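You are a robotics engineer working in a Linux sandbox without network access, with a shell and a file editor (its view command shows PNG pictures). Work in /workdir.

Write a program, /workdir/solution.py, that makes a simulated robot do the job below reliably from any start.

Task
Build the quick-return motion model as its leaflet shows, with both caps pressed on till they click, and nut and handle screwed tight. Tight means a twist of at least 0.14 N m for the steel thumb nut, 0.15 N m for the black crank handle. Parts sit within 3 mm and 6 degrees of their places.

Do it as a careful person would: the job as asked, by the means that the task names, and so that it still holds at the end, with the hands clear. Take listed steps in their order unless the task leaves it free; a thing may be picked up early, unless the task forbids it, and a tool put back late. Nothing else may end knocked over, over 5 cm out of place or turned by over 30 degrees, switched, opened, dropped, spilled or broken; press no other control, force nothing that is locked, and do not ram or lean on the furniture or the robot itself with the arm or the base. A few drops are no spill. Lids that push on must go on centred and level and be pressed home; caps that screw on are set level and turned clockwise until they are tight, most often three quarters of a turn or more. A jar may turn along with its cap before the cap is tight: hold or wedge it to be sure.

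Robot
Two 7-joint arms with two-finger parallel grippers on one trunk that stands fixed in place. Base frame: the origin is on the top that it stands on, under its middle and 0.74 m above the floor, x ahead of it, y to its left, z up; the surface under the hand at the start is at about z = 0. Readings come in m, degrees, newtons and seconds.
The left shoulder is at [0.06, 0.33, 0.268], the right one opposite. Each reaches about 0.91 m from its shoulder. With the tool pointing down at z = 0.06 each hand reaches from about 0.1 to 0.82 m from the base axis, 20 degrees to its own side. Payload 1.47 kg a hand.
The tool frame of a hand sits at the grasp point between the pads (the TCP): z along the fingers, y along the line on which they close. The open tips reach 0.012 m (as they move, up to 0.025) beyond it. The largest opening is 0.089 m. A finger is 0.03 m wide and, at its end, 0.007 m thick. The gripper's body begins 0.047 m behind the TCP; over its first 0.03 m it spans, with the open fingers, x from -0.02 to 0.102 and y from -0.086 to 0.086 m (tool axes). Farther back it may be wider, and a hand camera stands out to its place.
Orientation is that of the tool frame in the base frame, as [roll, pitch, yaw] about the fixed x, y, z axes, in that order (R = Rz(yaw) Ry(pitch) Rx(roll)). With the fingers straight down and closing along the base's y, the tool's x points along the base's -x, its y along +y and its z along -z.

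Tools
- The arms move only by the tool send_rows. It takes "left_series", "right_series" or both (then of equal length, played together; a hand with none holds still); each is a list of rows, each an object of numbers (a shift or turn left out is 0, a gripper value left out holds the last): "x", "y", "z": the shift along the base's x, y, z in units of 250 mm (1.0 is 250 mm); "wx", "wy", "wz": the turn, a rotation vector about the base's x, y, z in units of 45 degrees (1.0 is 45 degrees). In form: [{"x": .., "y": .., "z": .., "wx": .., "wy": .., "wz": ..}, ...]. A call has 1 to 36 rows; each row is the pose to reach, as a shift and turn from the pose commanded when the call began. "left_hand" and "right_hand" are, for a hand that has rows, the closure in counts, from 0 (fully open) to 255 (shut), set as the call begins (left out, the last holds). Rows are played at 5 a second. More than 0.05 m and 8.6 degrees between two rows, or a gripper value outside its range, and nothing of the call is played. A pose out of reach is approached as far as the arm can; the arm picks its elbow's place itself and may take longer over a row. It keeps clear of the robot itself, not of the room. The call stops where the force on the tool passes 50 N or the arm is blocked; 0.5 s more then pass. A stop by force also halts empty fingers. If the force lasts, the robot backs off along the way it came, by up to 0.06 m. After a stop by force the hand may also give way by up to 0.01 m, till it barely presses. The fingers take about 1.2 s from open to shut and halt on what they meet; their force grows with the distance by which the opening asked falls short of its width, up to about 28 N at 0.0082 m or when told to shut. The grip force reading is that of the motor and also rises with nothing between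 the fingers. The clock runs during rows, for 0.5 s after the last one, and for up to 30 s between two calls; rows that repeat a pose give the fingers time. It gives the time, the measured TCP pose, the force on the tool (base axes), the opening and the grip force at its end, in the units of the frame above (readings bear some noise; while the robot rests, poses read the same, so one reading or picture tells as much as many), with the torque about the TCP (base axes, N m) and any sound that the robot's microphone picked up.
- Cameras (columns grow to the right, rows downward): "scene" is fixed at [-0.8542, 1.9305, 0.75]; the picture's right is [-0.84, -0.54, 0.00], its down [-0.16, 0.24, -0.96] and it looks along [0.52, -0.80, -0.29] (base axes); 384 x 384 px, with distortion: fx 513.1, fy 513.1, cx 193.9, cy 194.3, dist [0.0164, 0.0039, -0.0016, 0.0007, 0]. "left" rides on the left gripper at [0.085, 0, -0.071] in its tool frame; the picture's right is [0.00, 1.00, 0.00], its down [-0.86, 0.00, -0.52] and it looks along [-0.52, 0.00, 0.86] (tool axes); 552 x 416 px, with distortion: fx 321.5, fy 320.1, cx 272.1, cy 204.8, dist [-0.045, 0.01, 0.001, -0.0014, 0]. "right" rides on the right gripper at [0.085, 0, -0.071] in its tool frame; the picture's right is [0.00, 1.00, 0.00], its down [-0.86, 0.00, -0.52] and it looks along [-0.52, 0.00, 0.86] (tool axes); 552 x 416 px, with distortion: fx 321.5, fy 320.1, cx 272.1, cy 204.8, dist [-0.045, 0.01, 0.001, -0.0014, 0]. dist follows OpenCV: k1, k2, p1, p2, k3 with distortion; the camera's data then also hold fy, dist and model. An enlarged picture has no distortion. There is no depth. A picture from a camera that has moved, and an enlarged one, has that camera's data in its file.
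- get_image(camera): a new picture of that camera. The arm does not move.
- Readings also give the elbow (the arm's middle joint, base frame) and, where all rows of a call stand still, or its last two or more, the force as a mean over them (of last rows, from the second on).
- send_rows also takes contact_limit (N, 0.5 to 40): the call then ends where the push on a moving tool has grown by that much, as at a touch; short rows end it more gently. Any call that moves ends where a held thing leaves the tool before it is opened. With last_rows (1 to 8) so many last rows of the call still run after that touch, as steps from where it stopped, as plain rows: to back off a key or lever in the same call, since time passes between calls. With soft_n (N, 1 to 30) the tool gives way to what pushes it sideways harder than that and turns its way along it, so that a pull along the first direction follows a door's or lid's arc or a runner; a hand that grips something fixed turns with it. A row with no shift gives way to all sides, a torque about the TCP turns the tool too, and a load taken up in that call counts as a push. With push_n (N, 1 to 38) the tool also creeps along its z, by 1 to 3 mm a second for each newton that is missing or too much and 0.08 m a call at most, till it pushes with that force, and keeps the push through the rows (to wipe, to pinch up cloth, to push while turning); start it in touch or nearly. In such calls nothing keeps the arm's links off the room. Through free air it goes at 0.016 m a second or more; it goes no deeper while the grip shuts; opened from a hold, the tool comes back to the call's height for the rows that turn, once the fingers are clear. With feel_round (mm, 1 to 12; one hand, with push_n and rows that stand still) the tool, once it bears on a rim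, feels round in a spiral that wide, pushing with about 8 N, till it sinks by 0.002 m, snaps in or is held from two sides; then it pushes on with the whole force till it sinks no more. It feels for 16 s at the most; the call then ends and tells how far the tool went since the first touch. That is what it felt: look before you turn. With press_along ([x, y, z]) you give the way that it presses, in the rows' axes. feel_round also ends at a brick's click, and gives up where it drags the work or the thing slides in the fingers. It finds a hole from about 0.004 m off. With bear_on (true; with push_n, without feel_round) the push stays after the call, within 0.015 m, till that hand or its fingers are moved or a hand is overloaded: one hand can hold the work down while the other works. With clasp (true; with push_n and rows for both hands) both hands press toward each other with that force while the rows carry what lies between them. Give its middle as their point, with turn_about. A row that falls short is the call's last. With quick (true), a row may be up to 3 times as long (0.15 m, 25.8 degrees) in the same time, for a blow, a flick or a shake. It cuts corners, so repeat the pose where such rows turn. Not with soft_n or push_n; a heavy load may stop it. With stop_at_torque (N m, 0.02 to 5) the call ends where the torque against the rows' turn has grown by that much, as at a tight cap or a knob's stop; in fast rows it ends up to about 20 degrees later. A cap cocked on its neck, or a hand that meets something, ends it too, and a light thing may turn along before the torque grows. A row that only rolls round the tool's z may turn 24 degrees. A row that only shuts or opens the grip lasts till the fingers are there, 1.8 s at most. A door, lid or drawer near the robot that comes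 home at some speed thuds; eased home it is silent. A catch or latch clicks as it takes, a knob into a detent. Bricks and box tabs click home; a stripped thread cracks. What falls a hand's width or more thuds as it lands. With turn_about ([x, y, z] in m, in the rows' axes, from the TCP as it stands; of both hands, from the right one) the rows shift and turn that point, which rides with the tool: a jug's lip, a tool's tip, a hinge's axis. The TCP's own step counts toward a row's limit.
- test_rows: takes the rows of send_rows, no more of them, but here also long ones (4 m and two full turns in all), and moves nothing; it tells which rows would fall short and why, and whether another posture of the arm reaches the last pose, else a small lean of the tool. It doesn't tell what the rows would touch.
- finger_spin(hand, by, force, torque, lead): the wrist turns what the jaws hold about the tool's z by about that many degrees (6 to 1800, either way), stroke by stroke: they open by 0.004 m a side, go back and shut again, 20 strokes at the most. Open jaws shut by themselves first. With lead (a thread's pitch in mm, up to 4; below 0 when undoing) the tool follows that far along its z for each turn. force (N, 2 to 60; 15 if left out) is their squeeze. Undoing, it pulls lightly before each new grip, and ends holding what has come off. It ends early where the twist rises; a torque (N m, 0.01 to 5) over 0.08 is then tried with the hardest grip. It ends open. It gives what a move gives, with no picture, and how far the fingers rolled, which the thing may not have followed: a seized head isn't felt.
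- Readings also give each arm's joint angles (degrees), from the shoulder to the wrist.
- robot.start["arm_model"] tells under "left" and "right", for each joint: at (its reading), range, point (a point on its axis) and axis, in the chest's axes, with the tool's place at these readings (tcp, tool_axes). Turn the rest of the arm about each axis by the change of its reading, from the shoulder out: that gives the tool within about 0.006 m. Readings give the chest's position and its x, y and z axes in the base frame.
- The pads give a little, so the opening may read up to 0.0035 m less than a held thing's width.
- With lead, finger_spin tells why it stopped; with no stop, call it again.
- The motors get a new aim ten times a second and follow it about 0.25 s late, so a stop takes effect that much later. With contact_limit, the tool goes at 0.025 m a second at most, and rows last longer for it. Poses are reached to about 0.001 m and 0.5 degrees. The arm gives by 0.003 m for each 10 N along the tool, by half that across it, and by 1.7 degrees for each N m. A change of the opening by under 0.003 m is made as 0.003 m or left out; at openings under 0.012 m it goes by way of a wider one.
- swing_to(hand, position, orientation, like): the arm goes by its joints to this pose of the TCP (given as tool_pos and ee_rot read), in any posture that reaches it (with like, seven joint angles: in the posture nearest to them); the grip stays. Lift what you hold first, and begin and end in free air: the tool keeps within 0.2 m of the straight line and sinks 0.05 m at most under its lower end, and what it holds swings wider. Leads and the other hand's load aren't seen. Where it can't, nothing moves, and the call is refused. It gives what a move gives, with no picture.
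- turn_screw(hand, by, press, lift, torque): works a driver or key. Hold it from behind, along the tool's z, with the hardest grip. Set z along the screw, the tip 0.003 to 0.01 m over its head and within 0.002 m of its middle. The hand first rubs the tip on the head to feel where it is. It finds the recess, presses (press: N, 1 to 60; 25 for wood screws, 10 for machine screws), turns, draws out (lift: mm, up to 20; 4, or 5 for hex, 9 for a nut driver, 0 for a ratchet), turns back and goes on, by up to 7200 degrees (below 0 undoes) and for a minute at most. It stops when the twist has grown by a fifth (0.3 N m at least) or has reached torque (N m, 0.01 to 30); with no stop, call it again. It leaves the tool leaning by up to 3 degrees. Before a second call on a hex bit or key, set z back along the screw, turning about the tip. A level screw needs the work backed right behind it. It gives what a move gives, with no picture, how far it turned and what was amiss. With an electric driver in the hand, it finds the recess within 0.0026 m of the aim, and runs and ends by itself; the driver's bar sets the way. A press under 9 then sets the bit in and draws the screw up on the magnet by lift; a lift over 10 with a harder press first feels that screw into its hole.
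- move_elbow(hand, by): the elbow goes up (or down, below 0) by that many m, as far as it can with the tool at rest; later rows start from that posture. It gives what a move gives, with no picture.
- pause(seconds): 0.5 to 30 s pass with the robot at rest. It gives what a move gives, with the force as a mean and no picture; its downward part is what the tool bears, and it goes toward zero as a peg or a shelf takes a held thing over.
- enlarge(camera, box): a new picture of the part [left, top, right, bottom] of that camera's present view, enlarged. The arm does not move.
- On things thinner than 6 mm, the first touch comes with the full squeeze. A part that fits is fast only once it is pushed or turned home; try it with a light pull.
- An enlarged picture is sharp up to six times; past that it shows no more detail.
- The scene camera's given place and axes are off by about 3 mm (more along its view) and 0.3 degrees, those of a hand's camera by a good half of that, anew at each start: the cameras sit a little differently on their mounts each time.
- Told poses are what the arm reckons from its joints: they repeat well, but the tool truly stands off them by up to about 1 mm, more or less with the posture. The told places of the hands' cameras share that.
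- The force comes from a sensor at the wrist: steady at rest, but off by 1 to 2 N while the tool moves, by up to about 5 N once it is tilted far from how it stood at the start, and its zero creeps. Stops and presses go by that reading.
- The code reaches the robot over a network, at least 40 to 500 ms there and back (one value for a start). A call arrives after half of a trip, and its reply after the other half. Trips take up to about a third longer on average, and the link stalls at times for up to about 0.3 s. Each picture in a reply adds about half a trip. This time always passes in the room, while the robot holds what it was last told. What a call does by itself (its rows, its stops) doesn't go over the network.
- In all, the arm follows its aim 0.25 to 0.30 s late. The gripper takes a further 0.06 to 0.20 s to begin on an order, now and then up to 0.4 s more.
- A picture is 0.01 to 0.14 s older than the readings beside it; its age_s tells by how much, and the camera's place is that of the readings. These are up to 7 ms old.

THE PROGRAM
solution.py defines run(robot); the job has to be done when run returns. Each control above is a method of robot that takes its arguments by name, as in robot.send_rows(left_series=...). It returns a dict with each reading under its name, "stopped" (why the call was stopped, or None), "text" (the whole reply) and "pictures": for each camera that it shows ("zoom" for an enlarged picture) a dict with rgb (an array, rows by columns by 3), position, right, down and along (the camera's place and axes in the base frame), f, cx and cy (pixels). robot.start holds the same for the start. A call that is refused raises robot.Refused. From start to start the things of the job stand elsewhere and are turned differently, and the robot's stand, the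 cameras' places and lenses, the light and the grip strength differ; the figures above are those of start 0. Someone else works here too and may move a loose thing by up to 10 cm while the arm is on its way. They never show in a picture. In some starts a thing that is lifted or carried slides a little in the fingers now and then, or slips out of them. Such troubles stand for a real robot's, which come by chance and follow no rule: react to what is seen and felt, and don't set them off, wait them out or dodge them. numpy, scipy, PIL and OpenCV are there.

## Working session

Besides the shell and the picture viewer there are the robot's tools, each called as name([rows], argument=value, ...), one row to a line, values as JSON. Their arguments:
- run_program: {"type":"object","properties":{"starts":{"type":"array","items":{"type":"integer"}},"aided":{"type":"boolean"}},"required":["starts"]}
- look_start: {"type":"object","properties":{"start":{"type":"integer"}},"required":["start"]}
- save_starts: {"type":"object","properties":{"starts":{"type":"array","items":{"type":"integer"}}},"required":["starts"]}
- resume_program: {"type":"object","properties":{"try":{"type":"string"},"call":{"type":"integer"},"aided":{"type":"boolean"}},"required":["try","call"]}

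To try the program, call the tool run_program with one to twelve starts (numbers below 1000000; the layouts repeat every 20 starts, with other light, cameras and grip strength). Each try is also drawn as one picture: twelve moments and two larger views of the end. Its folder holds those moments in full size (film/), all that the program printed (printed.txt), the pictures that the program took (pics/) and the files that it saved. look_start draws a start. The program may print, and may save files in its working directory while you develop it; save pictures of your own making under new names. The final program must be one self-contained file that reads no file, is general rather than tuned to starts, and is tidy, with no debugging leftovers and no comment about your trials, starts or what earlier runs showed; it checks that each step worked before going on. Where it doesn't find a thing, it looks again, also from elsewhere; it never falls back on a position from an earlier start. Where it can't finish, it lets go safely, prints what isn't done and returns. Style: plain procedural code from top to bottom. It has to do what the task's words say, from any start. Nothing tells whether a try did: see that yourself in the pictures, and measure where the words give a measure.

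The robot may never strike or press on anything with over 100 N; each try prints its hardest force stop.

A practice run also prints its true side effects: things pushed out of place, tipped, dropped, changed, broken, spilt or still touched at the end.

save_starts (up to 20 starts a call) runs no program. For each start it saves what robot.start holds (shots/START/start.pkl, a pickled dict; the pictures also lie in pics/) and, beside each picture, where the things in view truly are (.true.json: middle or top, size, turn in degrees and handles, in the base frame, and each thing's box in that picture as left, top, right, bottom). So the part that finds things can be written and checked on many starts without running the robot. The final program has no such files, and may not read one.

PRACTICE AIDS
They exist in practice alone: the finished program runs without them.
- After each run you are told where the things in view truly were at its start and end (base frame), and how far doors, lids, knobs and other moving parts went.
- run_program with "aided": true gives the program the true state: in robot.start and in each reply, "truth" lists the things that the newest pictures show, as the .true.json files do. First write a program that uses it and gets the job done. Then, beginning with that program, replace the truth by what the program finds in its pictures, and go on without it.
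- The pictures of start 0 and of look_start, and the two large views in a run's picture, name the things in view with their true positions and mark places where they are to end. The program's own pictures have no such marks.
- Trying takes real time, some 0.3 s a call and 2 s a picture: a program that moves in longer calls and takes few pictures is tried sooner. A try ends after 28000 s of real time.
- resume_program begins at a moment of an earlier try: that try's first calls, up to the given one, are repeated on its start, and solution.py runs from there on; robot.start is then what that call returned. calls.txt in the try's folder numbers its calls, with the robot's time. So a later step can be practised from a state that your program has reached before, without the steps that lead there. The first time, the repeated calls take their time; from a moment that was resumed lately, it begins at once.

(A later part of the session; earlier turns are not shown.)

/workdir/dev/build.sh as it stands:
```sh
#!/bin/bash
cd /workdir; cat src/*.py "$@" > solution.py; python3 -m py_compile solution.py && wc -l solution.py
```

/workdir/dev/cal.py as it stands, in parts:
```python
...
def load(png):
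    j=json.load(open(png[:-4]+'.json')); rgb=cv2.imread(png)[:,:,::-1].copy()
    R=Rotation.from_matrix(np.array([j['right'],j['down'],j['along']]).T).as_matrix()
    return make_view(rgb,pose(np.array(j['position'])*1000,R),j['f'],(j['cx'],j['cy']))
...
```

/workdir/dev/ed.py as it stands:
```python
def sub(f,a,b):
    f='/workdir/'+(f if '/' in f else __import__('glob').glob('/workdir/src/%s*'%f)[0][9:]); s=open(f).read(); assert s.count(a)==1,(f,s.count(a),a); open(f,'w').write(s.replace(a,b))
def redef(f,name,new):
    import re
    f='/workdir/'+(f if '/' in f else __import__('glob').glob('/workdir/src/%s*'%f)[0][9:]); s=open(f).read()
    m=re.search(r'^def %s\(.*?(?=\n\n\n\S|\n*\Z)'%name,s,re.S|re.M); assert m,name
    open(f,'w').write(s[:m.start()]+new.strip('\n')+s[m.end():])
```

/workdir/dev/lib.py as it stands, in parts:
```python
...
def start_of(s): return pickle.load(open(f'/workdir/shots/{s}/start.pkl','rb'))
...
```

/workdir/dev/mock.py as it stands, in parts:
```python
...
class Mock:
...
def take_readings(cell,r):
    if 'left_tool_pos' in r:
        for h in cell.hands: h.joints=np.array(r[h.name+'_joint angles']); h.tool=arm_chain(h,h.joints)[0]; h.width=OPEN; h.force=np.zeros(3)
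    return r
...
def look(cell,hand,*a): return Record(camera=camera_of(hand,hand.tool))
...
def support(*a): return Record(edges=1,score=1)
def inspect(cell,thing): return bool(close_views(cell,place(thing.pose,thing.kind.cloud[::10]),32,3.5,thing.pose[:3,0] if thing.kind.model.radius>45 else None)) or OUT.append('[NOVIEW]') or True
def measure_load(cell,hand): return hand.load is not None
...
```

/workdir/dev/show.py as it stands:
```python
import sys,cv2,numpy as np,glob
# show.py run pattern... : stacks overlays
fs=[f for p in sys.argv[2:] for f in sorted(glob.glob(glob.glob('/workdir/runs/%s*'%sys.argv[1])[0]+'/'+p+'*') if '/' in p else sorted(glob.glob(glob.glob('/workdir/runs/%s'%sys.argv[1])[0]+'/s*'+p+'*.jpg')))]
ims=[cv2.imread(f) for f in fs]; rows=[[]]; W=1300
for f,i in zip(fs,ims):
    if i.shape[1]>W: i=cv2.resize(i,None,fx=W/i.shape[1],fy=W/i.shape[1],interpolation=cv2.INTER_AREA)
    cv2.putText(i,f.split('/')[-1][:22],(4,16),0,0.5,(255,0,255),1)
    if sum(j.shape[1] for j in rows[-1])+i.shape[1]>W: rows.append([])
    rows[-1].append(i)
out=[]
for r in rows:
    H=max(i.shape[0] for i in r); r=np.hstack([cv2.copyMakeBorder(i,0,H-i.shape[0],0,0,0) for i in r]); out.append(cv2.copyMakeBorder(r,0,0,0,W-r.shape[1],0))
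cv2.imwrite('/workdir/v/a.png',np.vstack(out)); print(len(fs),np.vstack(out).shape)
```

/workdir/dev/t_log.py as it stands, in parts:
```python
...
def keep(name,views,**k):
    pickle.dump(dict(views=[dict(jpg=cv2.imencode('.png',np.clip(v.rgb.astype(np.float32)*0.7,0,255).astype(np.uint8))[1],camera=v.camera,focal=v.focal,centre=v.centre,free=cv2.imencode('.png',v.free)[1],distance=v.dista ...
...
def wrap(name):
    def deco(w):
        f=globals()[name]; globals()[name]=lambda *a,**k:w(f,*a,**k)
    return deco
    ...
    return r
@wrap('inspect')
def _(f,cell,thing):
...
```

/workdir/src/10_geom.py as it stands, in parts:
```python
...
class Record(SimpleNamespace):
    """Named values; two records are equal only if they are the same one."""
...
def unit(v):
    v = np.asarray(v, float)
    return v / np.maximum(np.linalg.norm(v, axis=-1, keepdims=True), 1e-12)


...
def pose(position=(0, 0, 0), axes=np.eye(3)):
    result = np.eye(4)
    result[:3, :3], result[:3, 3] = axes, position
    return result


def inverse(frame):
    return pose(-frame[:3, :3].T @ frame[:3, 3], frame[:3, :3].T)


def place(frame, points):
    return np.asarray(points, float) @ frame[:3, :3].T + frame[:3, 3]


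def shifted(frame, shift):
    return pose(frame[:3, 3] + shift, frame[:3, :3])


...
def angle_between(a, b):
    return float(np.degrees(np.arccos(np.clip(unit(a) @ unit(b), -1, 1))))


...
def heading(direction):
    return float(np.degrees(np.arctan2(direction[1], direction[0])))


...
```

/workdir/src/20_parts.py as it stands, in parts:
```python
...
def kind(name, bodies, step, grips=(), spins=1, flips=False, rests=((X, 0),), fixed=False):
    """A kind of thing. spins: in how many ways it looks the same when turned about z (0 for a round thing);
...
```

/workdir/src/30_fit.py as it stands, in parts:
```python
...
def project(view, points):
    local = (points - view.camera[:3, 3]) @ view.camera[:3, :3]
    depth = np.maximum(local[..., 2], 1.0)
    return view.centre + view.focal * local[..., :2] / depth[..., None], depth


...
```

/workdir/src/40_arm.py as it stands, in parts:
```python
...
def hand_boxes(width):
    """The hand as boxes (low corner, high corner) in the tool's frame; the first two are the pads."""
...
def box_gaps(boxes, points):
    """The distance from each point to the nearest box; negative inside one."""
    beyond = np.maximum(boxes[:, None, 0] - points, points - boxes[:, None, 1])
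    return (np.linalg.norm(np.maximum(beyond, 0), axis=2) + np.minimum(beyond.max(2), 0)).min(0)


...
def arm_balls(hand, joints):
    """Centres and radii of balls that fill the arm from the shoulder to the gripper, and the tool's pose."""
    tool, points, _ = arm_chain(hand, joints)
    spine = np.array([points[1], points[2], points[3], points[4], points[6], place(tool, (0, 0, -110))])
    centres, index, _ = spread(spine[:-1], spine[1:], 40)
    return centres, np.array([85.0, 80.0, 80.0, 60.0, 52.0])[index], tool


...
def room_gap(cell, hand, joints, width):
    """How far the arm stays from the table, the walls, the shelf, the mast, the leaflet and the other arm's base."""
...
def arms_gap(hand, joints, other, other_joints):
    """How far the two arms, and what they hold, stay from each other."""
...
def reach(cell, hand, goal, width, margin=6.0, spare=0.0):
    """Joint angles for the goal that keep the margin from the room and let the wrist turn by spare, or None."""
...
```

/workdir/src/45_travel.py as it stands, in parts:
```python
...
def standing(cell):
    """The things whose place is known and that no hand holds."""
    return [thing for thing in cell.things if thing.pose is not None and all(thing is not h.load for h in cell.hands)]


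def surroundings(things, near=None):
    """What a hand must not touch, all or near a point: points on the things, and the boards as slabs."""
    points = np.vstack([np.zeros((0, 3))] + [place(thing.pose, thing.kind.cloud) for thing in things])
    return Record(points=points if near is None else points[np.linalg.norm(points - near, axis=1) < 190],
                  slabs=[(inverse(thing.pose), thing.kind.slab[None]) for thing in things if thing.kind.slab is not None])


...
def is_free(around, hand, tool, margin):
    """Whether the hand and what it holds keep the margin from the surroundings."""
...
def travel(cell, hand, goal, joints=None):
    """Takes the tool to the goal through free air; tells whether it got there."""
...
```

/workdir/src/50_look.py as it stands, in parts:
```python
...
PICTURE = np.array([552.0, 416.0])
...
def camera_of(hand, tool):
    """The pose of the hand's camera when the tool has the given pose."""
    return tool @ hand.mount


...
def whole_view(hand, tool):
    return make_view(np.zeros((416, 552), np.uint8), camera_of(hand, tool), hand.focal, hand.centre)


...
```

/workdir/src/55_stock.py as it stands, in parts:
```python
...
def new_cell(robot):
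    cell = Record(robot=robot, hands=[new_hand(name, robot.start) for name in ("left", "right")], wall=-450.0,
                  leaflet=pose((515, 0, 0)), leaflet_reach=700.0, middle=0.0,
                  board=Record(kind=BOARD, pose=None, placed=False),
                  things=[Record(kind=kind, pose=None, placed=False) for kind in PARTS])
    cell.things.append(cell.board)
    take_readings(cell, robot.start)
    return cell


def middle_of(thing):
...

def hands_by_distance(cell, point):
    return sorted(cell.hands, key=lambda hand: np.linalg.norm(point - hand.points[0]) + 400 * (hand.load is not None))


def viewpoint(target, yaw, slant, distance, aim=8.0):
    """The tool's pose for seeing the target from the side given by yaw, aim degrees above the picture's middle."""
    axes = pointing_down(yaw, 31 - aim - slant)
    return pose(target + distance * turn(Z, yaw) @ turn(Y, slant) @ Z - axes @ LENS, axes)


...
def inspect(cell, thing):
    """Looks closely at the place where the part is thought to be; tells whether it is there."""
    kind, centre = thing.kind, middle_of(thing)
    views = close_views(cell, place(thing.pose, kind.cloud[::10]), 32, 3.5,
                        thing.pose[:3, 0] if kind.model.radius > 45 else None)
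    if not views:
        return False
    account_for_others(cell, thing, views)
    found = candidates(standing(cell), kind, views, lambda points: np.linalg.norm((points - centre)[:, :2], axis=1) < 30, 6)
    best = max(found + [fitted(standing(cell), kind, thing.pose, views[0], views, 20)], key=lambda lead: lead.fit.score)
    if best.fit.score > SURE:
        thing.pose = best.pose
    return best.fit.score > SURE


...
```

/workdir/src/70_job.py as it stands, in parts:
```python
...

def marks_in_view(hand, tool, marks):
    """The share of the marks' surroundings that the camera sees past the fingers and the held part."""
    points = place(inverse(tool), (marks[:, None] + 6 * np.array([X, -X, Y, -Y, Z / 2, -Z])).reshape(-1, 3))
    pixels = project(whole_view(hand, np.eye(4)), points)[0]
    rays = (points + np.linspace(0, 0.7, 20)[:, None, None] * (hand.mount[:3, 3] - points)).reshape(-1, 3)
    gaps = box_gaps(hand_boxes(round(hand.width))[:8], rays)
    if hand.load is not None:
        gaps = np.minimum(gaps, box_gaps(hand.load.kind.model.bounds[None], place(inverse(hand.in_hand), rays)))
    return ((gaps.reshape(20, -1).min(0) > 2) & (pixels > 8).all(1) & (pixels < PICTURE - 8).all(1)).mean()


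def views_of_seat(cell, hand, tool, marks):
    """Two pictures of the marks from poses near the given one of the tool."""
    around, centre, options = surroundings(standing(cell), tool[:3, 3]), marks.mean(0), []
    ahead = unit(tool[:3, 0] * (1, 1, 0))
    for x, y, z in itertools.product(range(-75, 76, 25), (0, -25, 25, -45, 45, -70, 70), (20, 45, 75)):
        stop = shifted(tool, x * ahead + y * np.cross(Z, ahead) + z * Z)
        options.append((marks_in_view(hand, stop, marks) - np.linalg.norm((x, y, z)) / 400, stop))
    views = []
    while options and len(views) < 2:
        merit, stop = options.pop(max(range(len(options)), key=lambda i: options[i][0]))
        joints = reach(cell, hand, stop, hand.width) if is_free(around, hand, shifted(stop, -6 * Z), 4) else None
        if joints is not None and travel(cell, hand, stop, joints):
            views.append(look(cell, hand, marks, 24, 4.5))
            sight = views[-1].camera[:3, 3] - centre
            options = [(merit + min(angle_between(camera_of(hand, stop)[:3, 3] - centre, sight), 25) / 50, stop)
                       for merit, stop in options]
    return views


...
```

run_program(starts=[0,1,2,3,4,5], aided=true)

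```text
start 0: the program ran to its end; ended at 135 s after 97 calls; force stops 0; side effects: none; picture: runs/017_start0/film.png
truly, at the start (base frame, m): motion board middle [0.297, 0.051, 0.028], turned -91.0 degrees; blue crank wheel middle [0.306, 0.329, 0.027], turned -14.0 degrees; orange timing pin middle [0.239, 0.41, 0.026], turned 116.0 degrees; yellow slotted arm middle [0.41, 0.437, 0.025], turned 11.0 degrees; brass slide block middle [0.298, 0.51, 0.01], turned 171.0 degrees; guide rail middle [0.331, -0.186, 0.015], turned -112.0 degrees; guide rail middle [0.459, -0.256, 0.015], turned 125.0 degrees; green ram middle [0.216, -0.174, 0.03], turned -95.0 degrees; black link middle [0.227, -0.348, 0.021], turned -7.0 degrees; curved red arrow middle [0.427, -0.394, 0.014], turned 91.0 degrees; double red arrow middle [0.334, -0.34, 0.014], turned -43.0 degrees; white push cap middle [0.422, 0.23, 0.008], turned -5.0 degrees; white push cap middle [0.319, 0.569, 0.007], turned -173.0 degrees; steel thumb nut middle [0.454, 0.275, 0.015], turned 52.0 degrees; black crank handle middle [0.434, 0.329, 0.019], turned -110.0 degrees; parts board middle [0.34, 0.372, 0.014], turned -91.0 degrees
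truly, at the end (base frame, m): motion board middle [0.297, 0.051, 0.028], turned -91.0 degrees; blue crank wheel middle [0.306, 0.329, 0.027], turned -14.0 degrees; orange timing pin middle [0.239, 0.41, 0.026], turned 116.0 degrees; yellow slotted arm middle [0.41, 0.437, 0.025], turned 11.0 degrees; brass slide block middle [0.298, 0.51, 0.01], turned 171.0 degrees; guide rail middle [0.331, -0.186, 0.015], turned -112.0 degrees; guide rail middle [0.459, -0.256, 0.015], turned 125.0 degrees; green ram middle [0.216, -0.174, 0.03], turned -95.0 degrees; black link middle [0.227, -0.348, 0.021], turned -7.0 degrees; curved red arrow middle [0.427, -0.394, 0.014], turned 91.0 degrees; double red arrow middle [0.334, -0.34, 0.014], turned -43.0 degrees; white push cap middle [0.422, 0.23, 0.008], turned -5.0 degrees; white push cap middle [0.319, 0.569, 0.007], turned -173.0 degrees; steel thumb nut middle [0.454, 0.275, 0.015], turned 52.0 degrees; black crank handle middle [0.434, 0.329, 0.019], turned -110.0 degrees; parts board middle [0.321, -0.281, 0.009], turned -97.0 degrees

start 1: the program ran to its end; ended at 142 s after 104 calls; force stops 0; side effects: none; picture: runs/017_start1/film.png
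truly, at the start (base frame, m): motion board middle [0.281, 0.054, 0.028], turned -87.0 degrees; blue crank wheel middle [0.206, 0.369, 0.027], turned -8.0 degrees; orange timing pin middle [0.359, 0.287, 0.026], turned -138.0 degrees; yellow slotted arm middle [0.457, 0.437, 0.02], turned -28.0 degrees; brass slide block middle [0.29, 0.29, 0.013], turned -7.0 degrees; guide rail middle [0.343, -0.209, 0.015], turned 11.0 degrees; guide rail middle [0.487, -0.375, 0.006], turned -93.0 degrees; green ram middle [0.474, -0.255, 0.03], turned -89.0 degrees; black link middle [0.225, -0.346, 0.021], turned -4.0 degrees; curved red arrow middle [0.257, -0.189, 0.014], turned -135.0 degrees; double red arrow middle [0.345, -0.363, 0.014], turned -173.0 degrees; white push cap middle [0.226, 0.234, 0.007], turned -50.0 degrees; white push cap middle [0.478, 0.393, 0.015], turned 177.0 degrees; steel thumb nut middle [0.428, 0.36, 0.015], turned 112.0 degrees; black crank handle middle [0.333, 0.384, 0.019], turned 106.0 degrees; motion model leaflet middle [0.624, 0.04, 0.133], turned -90.0 degrees
truly, at the end (base frame, m): motion board middle [0.281, 0.054, 0.028], turned -87.0 degrees; blue crank wheel middle [0.206, 0.369, 0.027], turned -8.0 degrees; orange timing pin middle [0.359, 0.287, 0.026], turned -138.0 degrees; yellow slotted arm middle [0.457, 0.437, 0.02], turned -28.0 degrees; brass slide block middle [0.29, 0.29, 0.013], turned -7.0 degrees; guide rail middle [0.343, -0.209, 0.015], turned 11.0 degrees; guide rail middle [0.487, -0.375, 0.006], turned -93.0 degrees; green ram middle [0.474, -0.255, 0.03], turned -89.0 degrees; black link middle [0.225, -0.346, 0.021], turned -4.0 degrees; curved red arrow middle [0.257, -0.189, 0.014], turned -135.0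 degrees; double red arrow middle [0.345, -0.363, 0.014], turned -173.0 degrees; white push cap middle [0.226, 0.234, 0.007], turned -50.0 degrees; white push cap middle [0.478, 0.393, 0.015], turned 177.0 degrees; steel thumb nut middle [0.428, 0.36, 0.015], turned 112.0 degrees; parts board middle [0.315, -0.274, 0.009], turned -94.0 degrees; parts board middle [0.323, 0.41, 0.014], turned -81.0 degrees

start 2: the program ran to its end; ended at 131 s after 94 calls; force stops 0; side effects: none; picture: runs/017_start2/film.png
truly, at the start (base frame, m): motion board middle [0.263, -0.013, 0.028], turned -178.0 degrees; blue crank wheel middle [0.264, 0.263, 0.027], turned -90.0 degrees; orange timing pin middle [0.296, 0.418, 0.026], turned 128.0 degrees; yellow slotted arm middle [0.363, 0.408, 0.02], turned 86.0 degrees; brass slide block middle [0.273, 0.182, 0.005], turned -178.0 degrees; guide rail middle [0.256, -0.27, 0.015], turned -97.0 degrees; guide rail middle [0.397, -0.187, 0.015], turned 61.0 degrees; green ram middle [0.373, -0.398, 0.03], turned 44.0 degrees; black link middle [0.256, -0.382, 0.021], turned 5.0 degrees; curved red arrow middle [0.417, -0.279, 0.014], turned 33.0 degrees; double red arrow middle [0.475, -0.396, 0.014], turned -150.0 degrees; white push cap middle [0.332, 0.47, 0.008], turned 2.0 degrees; white push cap middle [0.478, 0.198, 0.015], turned -150.0 degrees; steel thumb nut middle [0.226, 0.356, 0.015], turned -150.0 degrees; black crank handle middle [0.476, 0.406, 0.019], turned -73.0 degrees; parts board middle [0.356, 0.325, 0.014], turned -90.0 degrees
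truly, at the end (base frame, m): motion board middle [0.263, -0.013, 0.028], turned -178.0 degrees; blue crank wheel middle [0.264, 0.263, 0.027], turned -90.0 degrees; orange timing pin middle [0.296, 0.418, 0.026], turned 128.0 degrees; yellow slotted arm middle [0.363, 0.408, 0.02], turned 86.0 degrees; brass slide block middle [0.273, 0.182, 0.005], turned -178.0 degrees; guide rail middle [0.256, -0.27, 0.015], turned -97.0 degrees; guide rail middle [0.397, -0.187, 0.015], turned 61.0 degrees; green ram middle [0.373, -0.398, 0.03], turned 44.0 degrees; black link middle [0.256, -0.382, 0.021], turned 5.0 degrees; curved red arrow middle [0.417, -0.279, 0.014], turned 33.0 degrees; double red arrow middle [0.475, -0.396, 0.014], turned -150.0 degrees; white push cap middle [0.332, 0.47, 0.008], turned 2.0 degrees; white push cap middle [0.478, 0.198, 0.015], turned -150.0 degrees; steel thumb nut middle [0.226, 0.356, 0.015], turned -150.0 degrees; black crank handle middle [0.476, 0.406, 0.019], turned -73.0 degrees; parts board middle [0.334, -0.297, 0.009], turned -85.0 degrees

start 3: the program ran to its end; ended at 152 s after 101 calls; force stops 0; side effects: none; picture: runs/017_start3/film.png
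truly, at the start (base frame, m): motion board middle [0.292, 0.062, 0.028], turned 171.0 degrees; blue crank wheel middle [0.247, 0.284, 0.027], turned -176.0 degrees; orange timing pin middle [0.324, 0.248, 0.026], turned 38.0 degrees; yellow slotted arm middle [0.278, 0.448, 0.025], turned -146.0 degrees; brass slide block middle [0.343, 0.401, 0.013], turned 75.0 degrees; guide rail middle [0.282, -0.153, 0.015], turned -102.0 degrees; guide rail middle [0.424, -0.373, 0.015], turned -65.0 degrees; green ram middle [0.263, -0.273, 0.03], turned 166.0 degrees; black link middle [0.23, -0.324, 0.021], turned -12.0 degrees; curved red arrow middle [0.443, -0.238, 0.014], turned -176.0 degrees; double red arrow middle [0.26, -0.392, 0.012], turned -106.0 degrees; white push cap middle [0.438, 0.514, 0.01], turned -150.0 degrees; white push cap middle [0.409, 0.343, 0.015], turned -107.0 degrees; steel thumb nut middle [0.524, 0.307, 0.01], turned 76.0 degrees; black crank handle middle [0.528, 0.459, 0.015], turned 109.0 degrees; motion model leaflet middle [0.626, 0.06, 0.133], turned -90.0 degrees
truly, at the end (base frame, m): motion board middle [0.292, 0.062, 0.028], turned 171.0 degrees; blue crank wheel middle [0.247, 0.284, 0.027], turned -176.0 degrees; orange timing pin middle [0.324, 0.248, 0.026], turned 38.0 degrees; yellow slotted arm middle [0.278, 0.448, 0.025], turned -146.0 degrees; brass slide block middle [0.343, 0.401, 0.013], turned 75.0 degrees; guide rail middle [0.282, -0.153, 0.015], turned -102.0 degrees; guide rail middle [0.424, -0.373, 0.015], turned -65.0 degrees; green ram middle [0.263, -0.273, 0.03], turned 166.0 degrees; black link middle [0.23, -0.324, 0.021], turned -12.0 degrees; curved red arrow middle [0.443, -0.238, 0.014],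 turned -176.0 degrees; double red arrow middle [0.26, -0.392, 0.012], turned -106.0 degrees; white push cap middle [0.438, 0.514, 0.01], turned -150.0 degrees; white push cap middle [0.409, 0.343, 0.015], turned -107.0 degrees; steel thumb nut middle [0.524, 0.307, 0.01], turned 76.0 degrees; black crank handle middle [0.528, 0.459, 0.015], turned 109.0 degrees; parts board middle [0.33, -0.266, 0.009], turned -102.0 degrees

start 4: the program ran to its end; ended at 120 s after 93 calls; force stops 0; side effects: none; picture: runs/017_start4/film.png
truly, at the start (base frame, m): motion board middle [0.323, -0.036, 0.028], turned -88.0 degrees; blue crank wheel middle [0.19, 0.212, 0.026], turned -122.0 degrees; orange timing pin middle [0.414, 0.269, 0.026], turned -156.0 degrees; yellow slotted arm middle [0.317, 0.374, 0.026], turned 36.0 degrees; brass slide block middle [0.458, 0.178, 0.013], turned -11.0 degrees; guide rail middle [0.488, -0.456, 0.015], turned -6.0 degrees; guide rail middle [0.266, -0.401, 0.015], turned -91.0 degrees; green ram middle [0.297, -0.238, 0.03], turned -21.0 degrees; black link middle [0.253, -0.434, 0.021], turned -2.0 degrees; curved red arrow middle [0.379, -0.351, 0.014], turned 100.0 degrees; double red arrow middle [0.305, -0.496, 0.012], turned -108.0 degrees; white push cap middle [0.495, 0.168, 0.015], turned -124.0 degrees; white push cap middle [0.286, 0.167, 0.015], turned 116.0 degrees; steel thumb nut middle [0.347, 0.228, 0.015], turned 163.0 degrees; black crank handle middle [0.467, 0.352, 0.019], turned -49.0 degrees; motion model leaflet middle [0.63, -0.038, 0.133], turned -90.0 degrees
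truly, at the end (base frame, m): motion board middle [0.323, -0.036, 0.028], turned -88.0 degrees; blue crank wheel middle [0.19, 0.212, 0.026], turned -122.0 degrees; orange timing pin middle [0.414, 0.269, 0.026], turned -156.0 degrees; yellow slotted arm middle [0.317, 0.374, 0.026], turned 36.0 degrees; brass slide block middle [0.458, 0.178, 0.013], turned -11.0 degrees; guide rail middle [0.488, -0.456, 0.015], turned -6.0 degrees; guide rail middle [0.266, -0.401, 0.015], turned -91.0 degrees; green ram middle [0.297, -0.238, 0.03], turned -21.0 degrees; black link middle [0.253, -0.434, 0.021], turned -2.0 degrees; curved red arrow middle [0.379, -0.351, 0.014], turned 100.0 degrees; double red arrow middle [0.305, -0.496, 0.012], turned -108.0 degrees; white push cap middle [0.495, 0.168, 0.015], turned -124.0 degrees; white push cap middle [0.286, 0.167, 0.015], turned 116.0 degrees; steel thumb nut middle [0.347, 0.228, 0.015], turned 163.0 degrees; black crank handle middle [0.467, 0.352, 0.019], turned -49.0 degrees; parts board middle [0.356, 0.275, 0.014], turned -90.0 degrees

start 5: the program ran to its end; ended at 162 s after 92 calls; force stops 0; side effects: none; picture: runs/017_start5/film.png
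truly, at the start (base frame, m): motion board middle [0.271, -0.044, 0.028], turned -89.0 degrees; blue crank wheel middle [0.282, 0.282, 0.027], turned -91.0 degrees; orange timing pin middle [0.513, 0.258, 0.026], turned -29.0 degrees; yellow slotted arm middle [0.269, 0.392, 0.025], turned 13.0 degrees; brass slide block middle [0.194, 0.253, 0.011], turned -42.0 degrees; guide rail middle [0.33, -0.29, 0.015], turned 157.0 degrees; guide rail middle [0.318, -0.395, 0.015], turned -94.0 degrees; green ram middle [0.437, -0.481, 0.03], turned -71.0 degrees; black link middle [0.235, -0.437, 0.021], turned -1.0 degrees; curved red arrow middle [0.208, -0.269, 0.014], turned -153.0 degrees; double red arrow middle [0.491, -0.351, 0.012], turned -148.0 degrees; white push cap middle [0.541, 0.316, 0.007], turned -179.0 degrees; white push cap middle [0.287, 0.152, 0.007], turned 6.0 degrees; steel thumb nut middle [0.375, 0.277, 0.015], turned 91.0 degrees; black crank handle middle [0.467, 0.359, 0.019], turned -98.0 degrees; parts board middle [0.321, -0.36, 0.009], turned -91.0 degrees
truly, at the end (base frame, m): motion board middle [0.271, -0.044, 0.028], turned -89.0 degrees; blue crank wheel middle [0.282, 0.282, 0.027], turned -91.0 degrees; orange timing pin middle [0.513, 0.258, 0.026], turned -29.0 degrees; yellow slotted arm middle [0.269, 0.392, 0.025], turned 13.0 degrees; brass slide block middle [0.194, 0.253, 0.011], turned -42.0 degrees; guide rail middle [0.33, -0.29, 0.015], turned 157.0 degrees; guide rail middle [0.318, -0.395, 0.015], turned -94.0 degrees; black link middle [0.235, -0.437, 0.021], turned -1.0 degrees; curved red arrow middle [0.208, -0.269, 0.014], turned -153.0 degrees; double red arrow middle [0.491, -0.351, 0.012], turned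 -148.0 degrees; white push cap middle [0.541, 0.316, 0.007], turned -179.0 degrees; white push cap middle [0.287, 0.152, 0.007], turned 6.0 degrees; steel thumb nut middle [0.375, 0.277, 0.015], turned 91.0 degrees; black crank handle middle [0.467, 0.359, 0.019], turned -98.0 degrees; parts board middle [0.321, -0.36, 0.009], turned -91.0 degrees; parts board middle [0.356, 0.319, 0.014], turned -88.0 degrees
```

```bash
cd /workdir/runs; cat > ../dev/insp.sh <<'E'
for d in "$@"; do echo $d; python3 - $d/log.txt <<'P'
import sys,re
for l in open(sys.argv[1]):
    m=re.search(r'inspect .* (True|False) .* s([\d.]+) err \[(.*)\] tilt (\d+)/(\d+)',l)
    if m:
        e=max(abs(float(x)) for x in m[3].split()); a,b=int(m[4]),int(m[5])
        if re.search('rail|block|link|double',l): a,b=min(a,180-a),min(b,180-b)
        if m[1]=='True' and float(m[2])>0.45 and e<(8 if 'curved' in l else 2.1) and abs(a-b)<6: continue
    if 'stock' not in l: print(l[10:150].rstrip())
P
done
E
bash ../dev/insp.sh 017_*
```

```text
017_start0
SURVEY MISSED link [ 227. -348.   21.] [ 446.8 -267.2   16.4]
 inspect link False [ 227. -348.   21.] s0.00 err [0. 0. 0.] tilt 0/0 cpu 0.1
SURVEY MISSED guide rail [ 459. -256.   15.] [ 313.8 -174.8   23.5]
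END real 173 cpu 39 rss 497
017_start1
SURVEY MISSED link [ 225. -346.   21.] [ 347.  -212.2   21.9]
 inspect link False [ 225. -346.   21.] s0.00 err [0. 0. 0.] tilt 0/0 cpu 0.1
SURVEY MISSED guide rail [ 343. -209.   15.] [ 482.8 -373.2   22. ]
 inspect guide rail True [ 341.9 -208.8   13.2] s0.44 err [-1.1  0.2 -1.8] tilt 0/0 cpu 1.3
 inspect push cap True [226.9 234.    7.4] s0.59 err [ 0.9 -0.   0.4] tilt 0/180 cpu 0.6
END real 184 cpu 40 rss 501
017_start2
SURVEY MISSED slotted arm [363. 408.  20.] None
SURVEY MISSED push cap [332. 470.   8.] [226.4 354.7  18.3]
SURVEY MISSED thumb nut [226. 356.  15.] [356.9 306.9  17.3]
END real 156 cpu 34 rss 440
017_start3
 inspect ram True [ 263.5 -271.5   27.5] s0.48 err [ 0.5  1.5 -2.5] tilt 1/0 cpu 0.8
 inspect double arrow True [ 260.6 -392.     9.2] s0.60 err [ 0.6 -0.  -2.8] tilt 22/22 cpu 0.7
 inspect link True [ 231.1 -323.5   21.8] s0.45 err [1.1 0.5 0.8] tilt 1/0 cpu 1.3
END real 186 cpu 41 rss 497
017_start4
  TRAVEL FAILED right [ 426.6 -274.7  293.8] -> [ 343.5 -330.   315.8] lean 31 yaw 0
  TRAVEL FAILED left [481.5  97.  285.9] -> [ 343.5 -330.   315.8] lean 31 yaw 0
END real 154 cpu 35 rss 431
017_start5
  TRAVEL FAILED right [ 389.7 -249.8  301.4] -> [ 343.5 -330.   315.8] lean 31 yaw 0
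  TRAVEL FAILED left [376.8 107.7 294.5] -> [ 343.5 -330.   315.8] lean 31 yaw 0
 inspect slotted arm True [267.4 391.8  25.9] s0.44 err [-1.6 -0.2  0.9] tilt 22/21 cpu 1.4
 inspect slide block False [193.3 253.7  10.6] s0.00 err [-0.7  0.7 -0.4] tilt 32/33 cpu 0.1
 inspect push cap True [540.6 315.8   7. ] s0.62 err [-0.4 -0.2 -0. ] tilt 0/180 cpu 0.7
 inspect thumb nut True [374.  277.7  12.8] s0.60 err [-1.   0.7 -2.2] tilt 0/0 cpu 1.0
END real 172 cpu 34 rss 445
```

```bash
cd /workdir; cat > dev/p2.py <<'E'
import sys; sys.argv=sys.argv[:1]; exec(open('/workdir/dev/mock.py').read())
for s in (4,5):
    cell=new_cell(Record(start=start_of(s))); cell.robot=Mock(cell); L,R=cell.hands
    g=viewpoint(np.array([380,-330,0]),0,0,420,0); q=reach(cell,R,g,88); print(R.joints,q,start_of(s)['right_elbow'])
    print([round(room_gap(cell,R,j,88)) for j in np.linspace(R.joints,q,10)],[round(arms_gap(R,j,L,L.joints)) for j in np.linspace(R.joints,q,10)])
E
python3 dev/p2.py
```

```text
[  87.2  -48.9  -55.2  123.9  -38.2   89.6 -135.8] [ -0.02 -68.85   0.   160.87   0.01  56.98  -0.03] [0.0939, -0.5329, 0.483]
[-172, -176, -174, -163, -145, -120, -87, -49, -7, 32] [178, 190, 211, 236, 246, 233, 230, 241, 269, 272]
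[  74.2  -42.6  -43.8  129.1  -28.1   85.  -138.4] [ -0.01 -68.72   0.   160.8    0.01  56.93  -0.02] [0.049, -0.5043, 0.509]
[-142, -145, -141, -131, -116, -94, -67, -35, -1, 32] [157, 174, 201, 205, 188, 183, 195, 224, 245, 243]
```

```bash
cd /workdir && python3 - <<'E'
exec(open('/workdir/dev/ed.py').read())
sub('55','''    take_readings(cell, robot.start)
''','''    take_readings(cell, robot.start)
    centres, radii, _ = arm_balls(cell.hands[1], cell.hands[1].joints)
    cell.wall = min(cell.wall, (centres[:, 1] - radii).min() - 12)
''')
redef('55','close_views','''
def share_in_view(hand, tool, points):
    """The share of the points that the camera sees past the fingers and the held part."""
    points = place(inverse(tool), points)
    pixels = project(whole_view(hand, np.eye(4)), points)[0]
    rays = (points + np.linspace(0, 0.7, 20)[:, None, None] * (hand.mount[:3, 3] - points)).reshape(-1, 3)
    gaps = box_gaps(hand_boxes(round(hand.width))[:8], rays)
    if hand.load is not None:
        gaps = np.minimum(gaps, box_gaps(hand.load.kind.model.bounds[None], place(inverse(hand.in_hand), rays)))
    return ((gaps.reshape(20, -1).min(0) > 2) & (pixels > 8).all(1) & (pixels < PICTURE - 8).all(1)).mean()


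def two_views(cell, options, points, margin, detail):
    """Pictures of the points from two sides, taken from the best of the options: rows of (merit, hand, tool pose)."""
    centre, views = points.mean(0), []
    around = surroundings(standing(cell), centre)
    while options and len(views) < 2:
        _, hand, stop = options.pop(int(np.argmax([option[0] for option in options])))
        joints = reach(cell, hand, stop, hand.width) if is_free(around, hand, shifted(stop, -6 * Z), 4) else None
        if joints is not None and travel(cell, hand, stop, joints):
            views.append(look(cell, hand, points, margin, detail))
            spreads = [angle_between(camera_of(other, tool)[:3, 3] - centre, views[-1].camera[:3, 3] - centre)
                       for _, other, tool in options]
            options = [(merit + min(spread, 30) / 40 - 0.3 * (other is not hand), other, tool)
                       for spread, (merit, other, tool) in zip(spreads, options) if spread > 12]
    return views


def close_views(cell, points, margin, detail):
    """Pictures of the points from above and from a slant."""
    centre, options = (points.min(0) + points.max(0)) / 2, []
    for hand, yaw, slant, distance in itertools.product(cell.hands, range(-150, 151, 30), (2, 18, 34), (210, 280)):
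        away = centre - hand.points[0]
        if np.linalg.norm(away) < 850:
            for aim in (8, 24):
                stop = viewpoint(centre, heading(away) + yaw, slant, distance, aim)
                options.append((2 * share_in_view(hand, stop, points[::1 + len(points) // 16]) - (hand.load is not None)
                                - abs(yaw) / 400 - slant / 200 - distance / 300 - aim / 100 - np.linalg.norm(away) / 1000,
                                hand, stop))
    return two_views(cell, options, points, margin, detail)
''')
sub('55','''32, 3.5,
                        thing.pose[:3, 0] if kind.model.radius > 45 else None)
    if not views:''','''32, 3.5)
    if not views:''')
s=open('src/55_stock.py').read(); i=s.index('def hands_by_distance'); j=s.index('def viewpoint'); open('src/55_stock.py','w').write(s[:i]+s[j:])
s=open('src/70_job.py').read(); i=s.index('def marks_in_view'); j=s.index('def views_of_seat'); open('src/70_job.py','w').write(s[:i]+s[j:])
redef('70','views_of_seat','''
def views_of_seat(cell, hand, tool, marks):
    """Two pictures of the marks from poses near the given one of the tool."""
    ahead, options = unit(tool[:3, 0] * (1, 1, 0)), []
    points = (marks[:, None] + 6 * np.array([X, -X, Y, -Y, Z / 2, -Z])).reshape(-1, 3)
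    for x, y, z in itertools.product(range(-75, 76, 25), (0, -25, 25, -45, 45, -70, 70), (20, 45, 75)):
        stop = shifted(tool, x * ahead + y * np.cross(Z, ahead) + z * Z)
        options.append((1.5 * share_in_view(hand, stop, points) - np.linalg.norm((x, y, z)) / 300, hand, stop))
    return two_views(cell, options, marks, 24, 4.5)
''')
sub('dev/mock.py',",3.5,thing.pose[:3,0] if thing.kind.model.radius>45 else None)",",3.5)")
sub('dev/t_log.py',"@wrap('inspect')","""@wrap('find_leaflet')
def _(f,views,*a):
    keep('survey',views); return f(views,*a)
@wrap('inspect')""")
E
python3 dev/mock.py 35 21;  dev/build.sh dev/t_log.py
```

```text
15 20s 125 | whe r1.7 | pin l4.7p30 | arm l0.9 | blo l2.7 | rai r1.6 [NOIK [-23. -41.  70. 164.  55.  49.  -2.]] | rai r1.4 [NOIK [-23. -58.  70. 169.  64.  62. -11.]] | ram r0.7 | lin r0.9+11 | cap l1.4 | cap l1.0 | han l3.6p75 lay 10 r0.4 | nut l0.2 | arr r2.4p15 | arr r1.5
1 43s 138 | whe l4.2p30 | pin l0.7 | arm l1.3 | blo l2.9 | rai r1.8 | rai FAIL(90 at [ 489. -376.    6.]) | ram r0.7 | lin r0.6 | cap r6.1p180 lay 115 r4.3p90 25 l0.6 18s | cap l3.8p75 lay 10 l0.6 | han l0.4 | nut r3.2p60 lay 5 l0.2 | arr r1.2 | arr r1.5
2075 solution.py
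```

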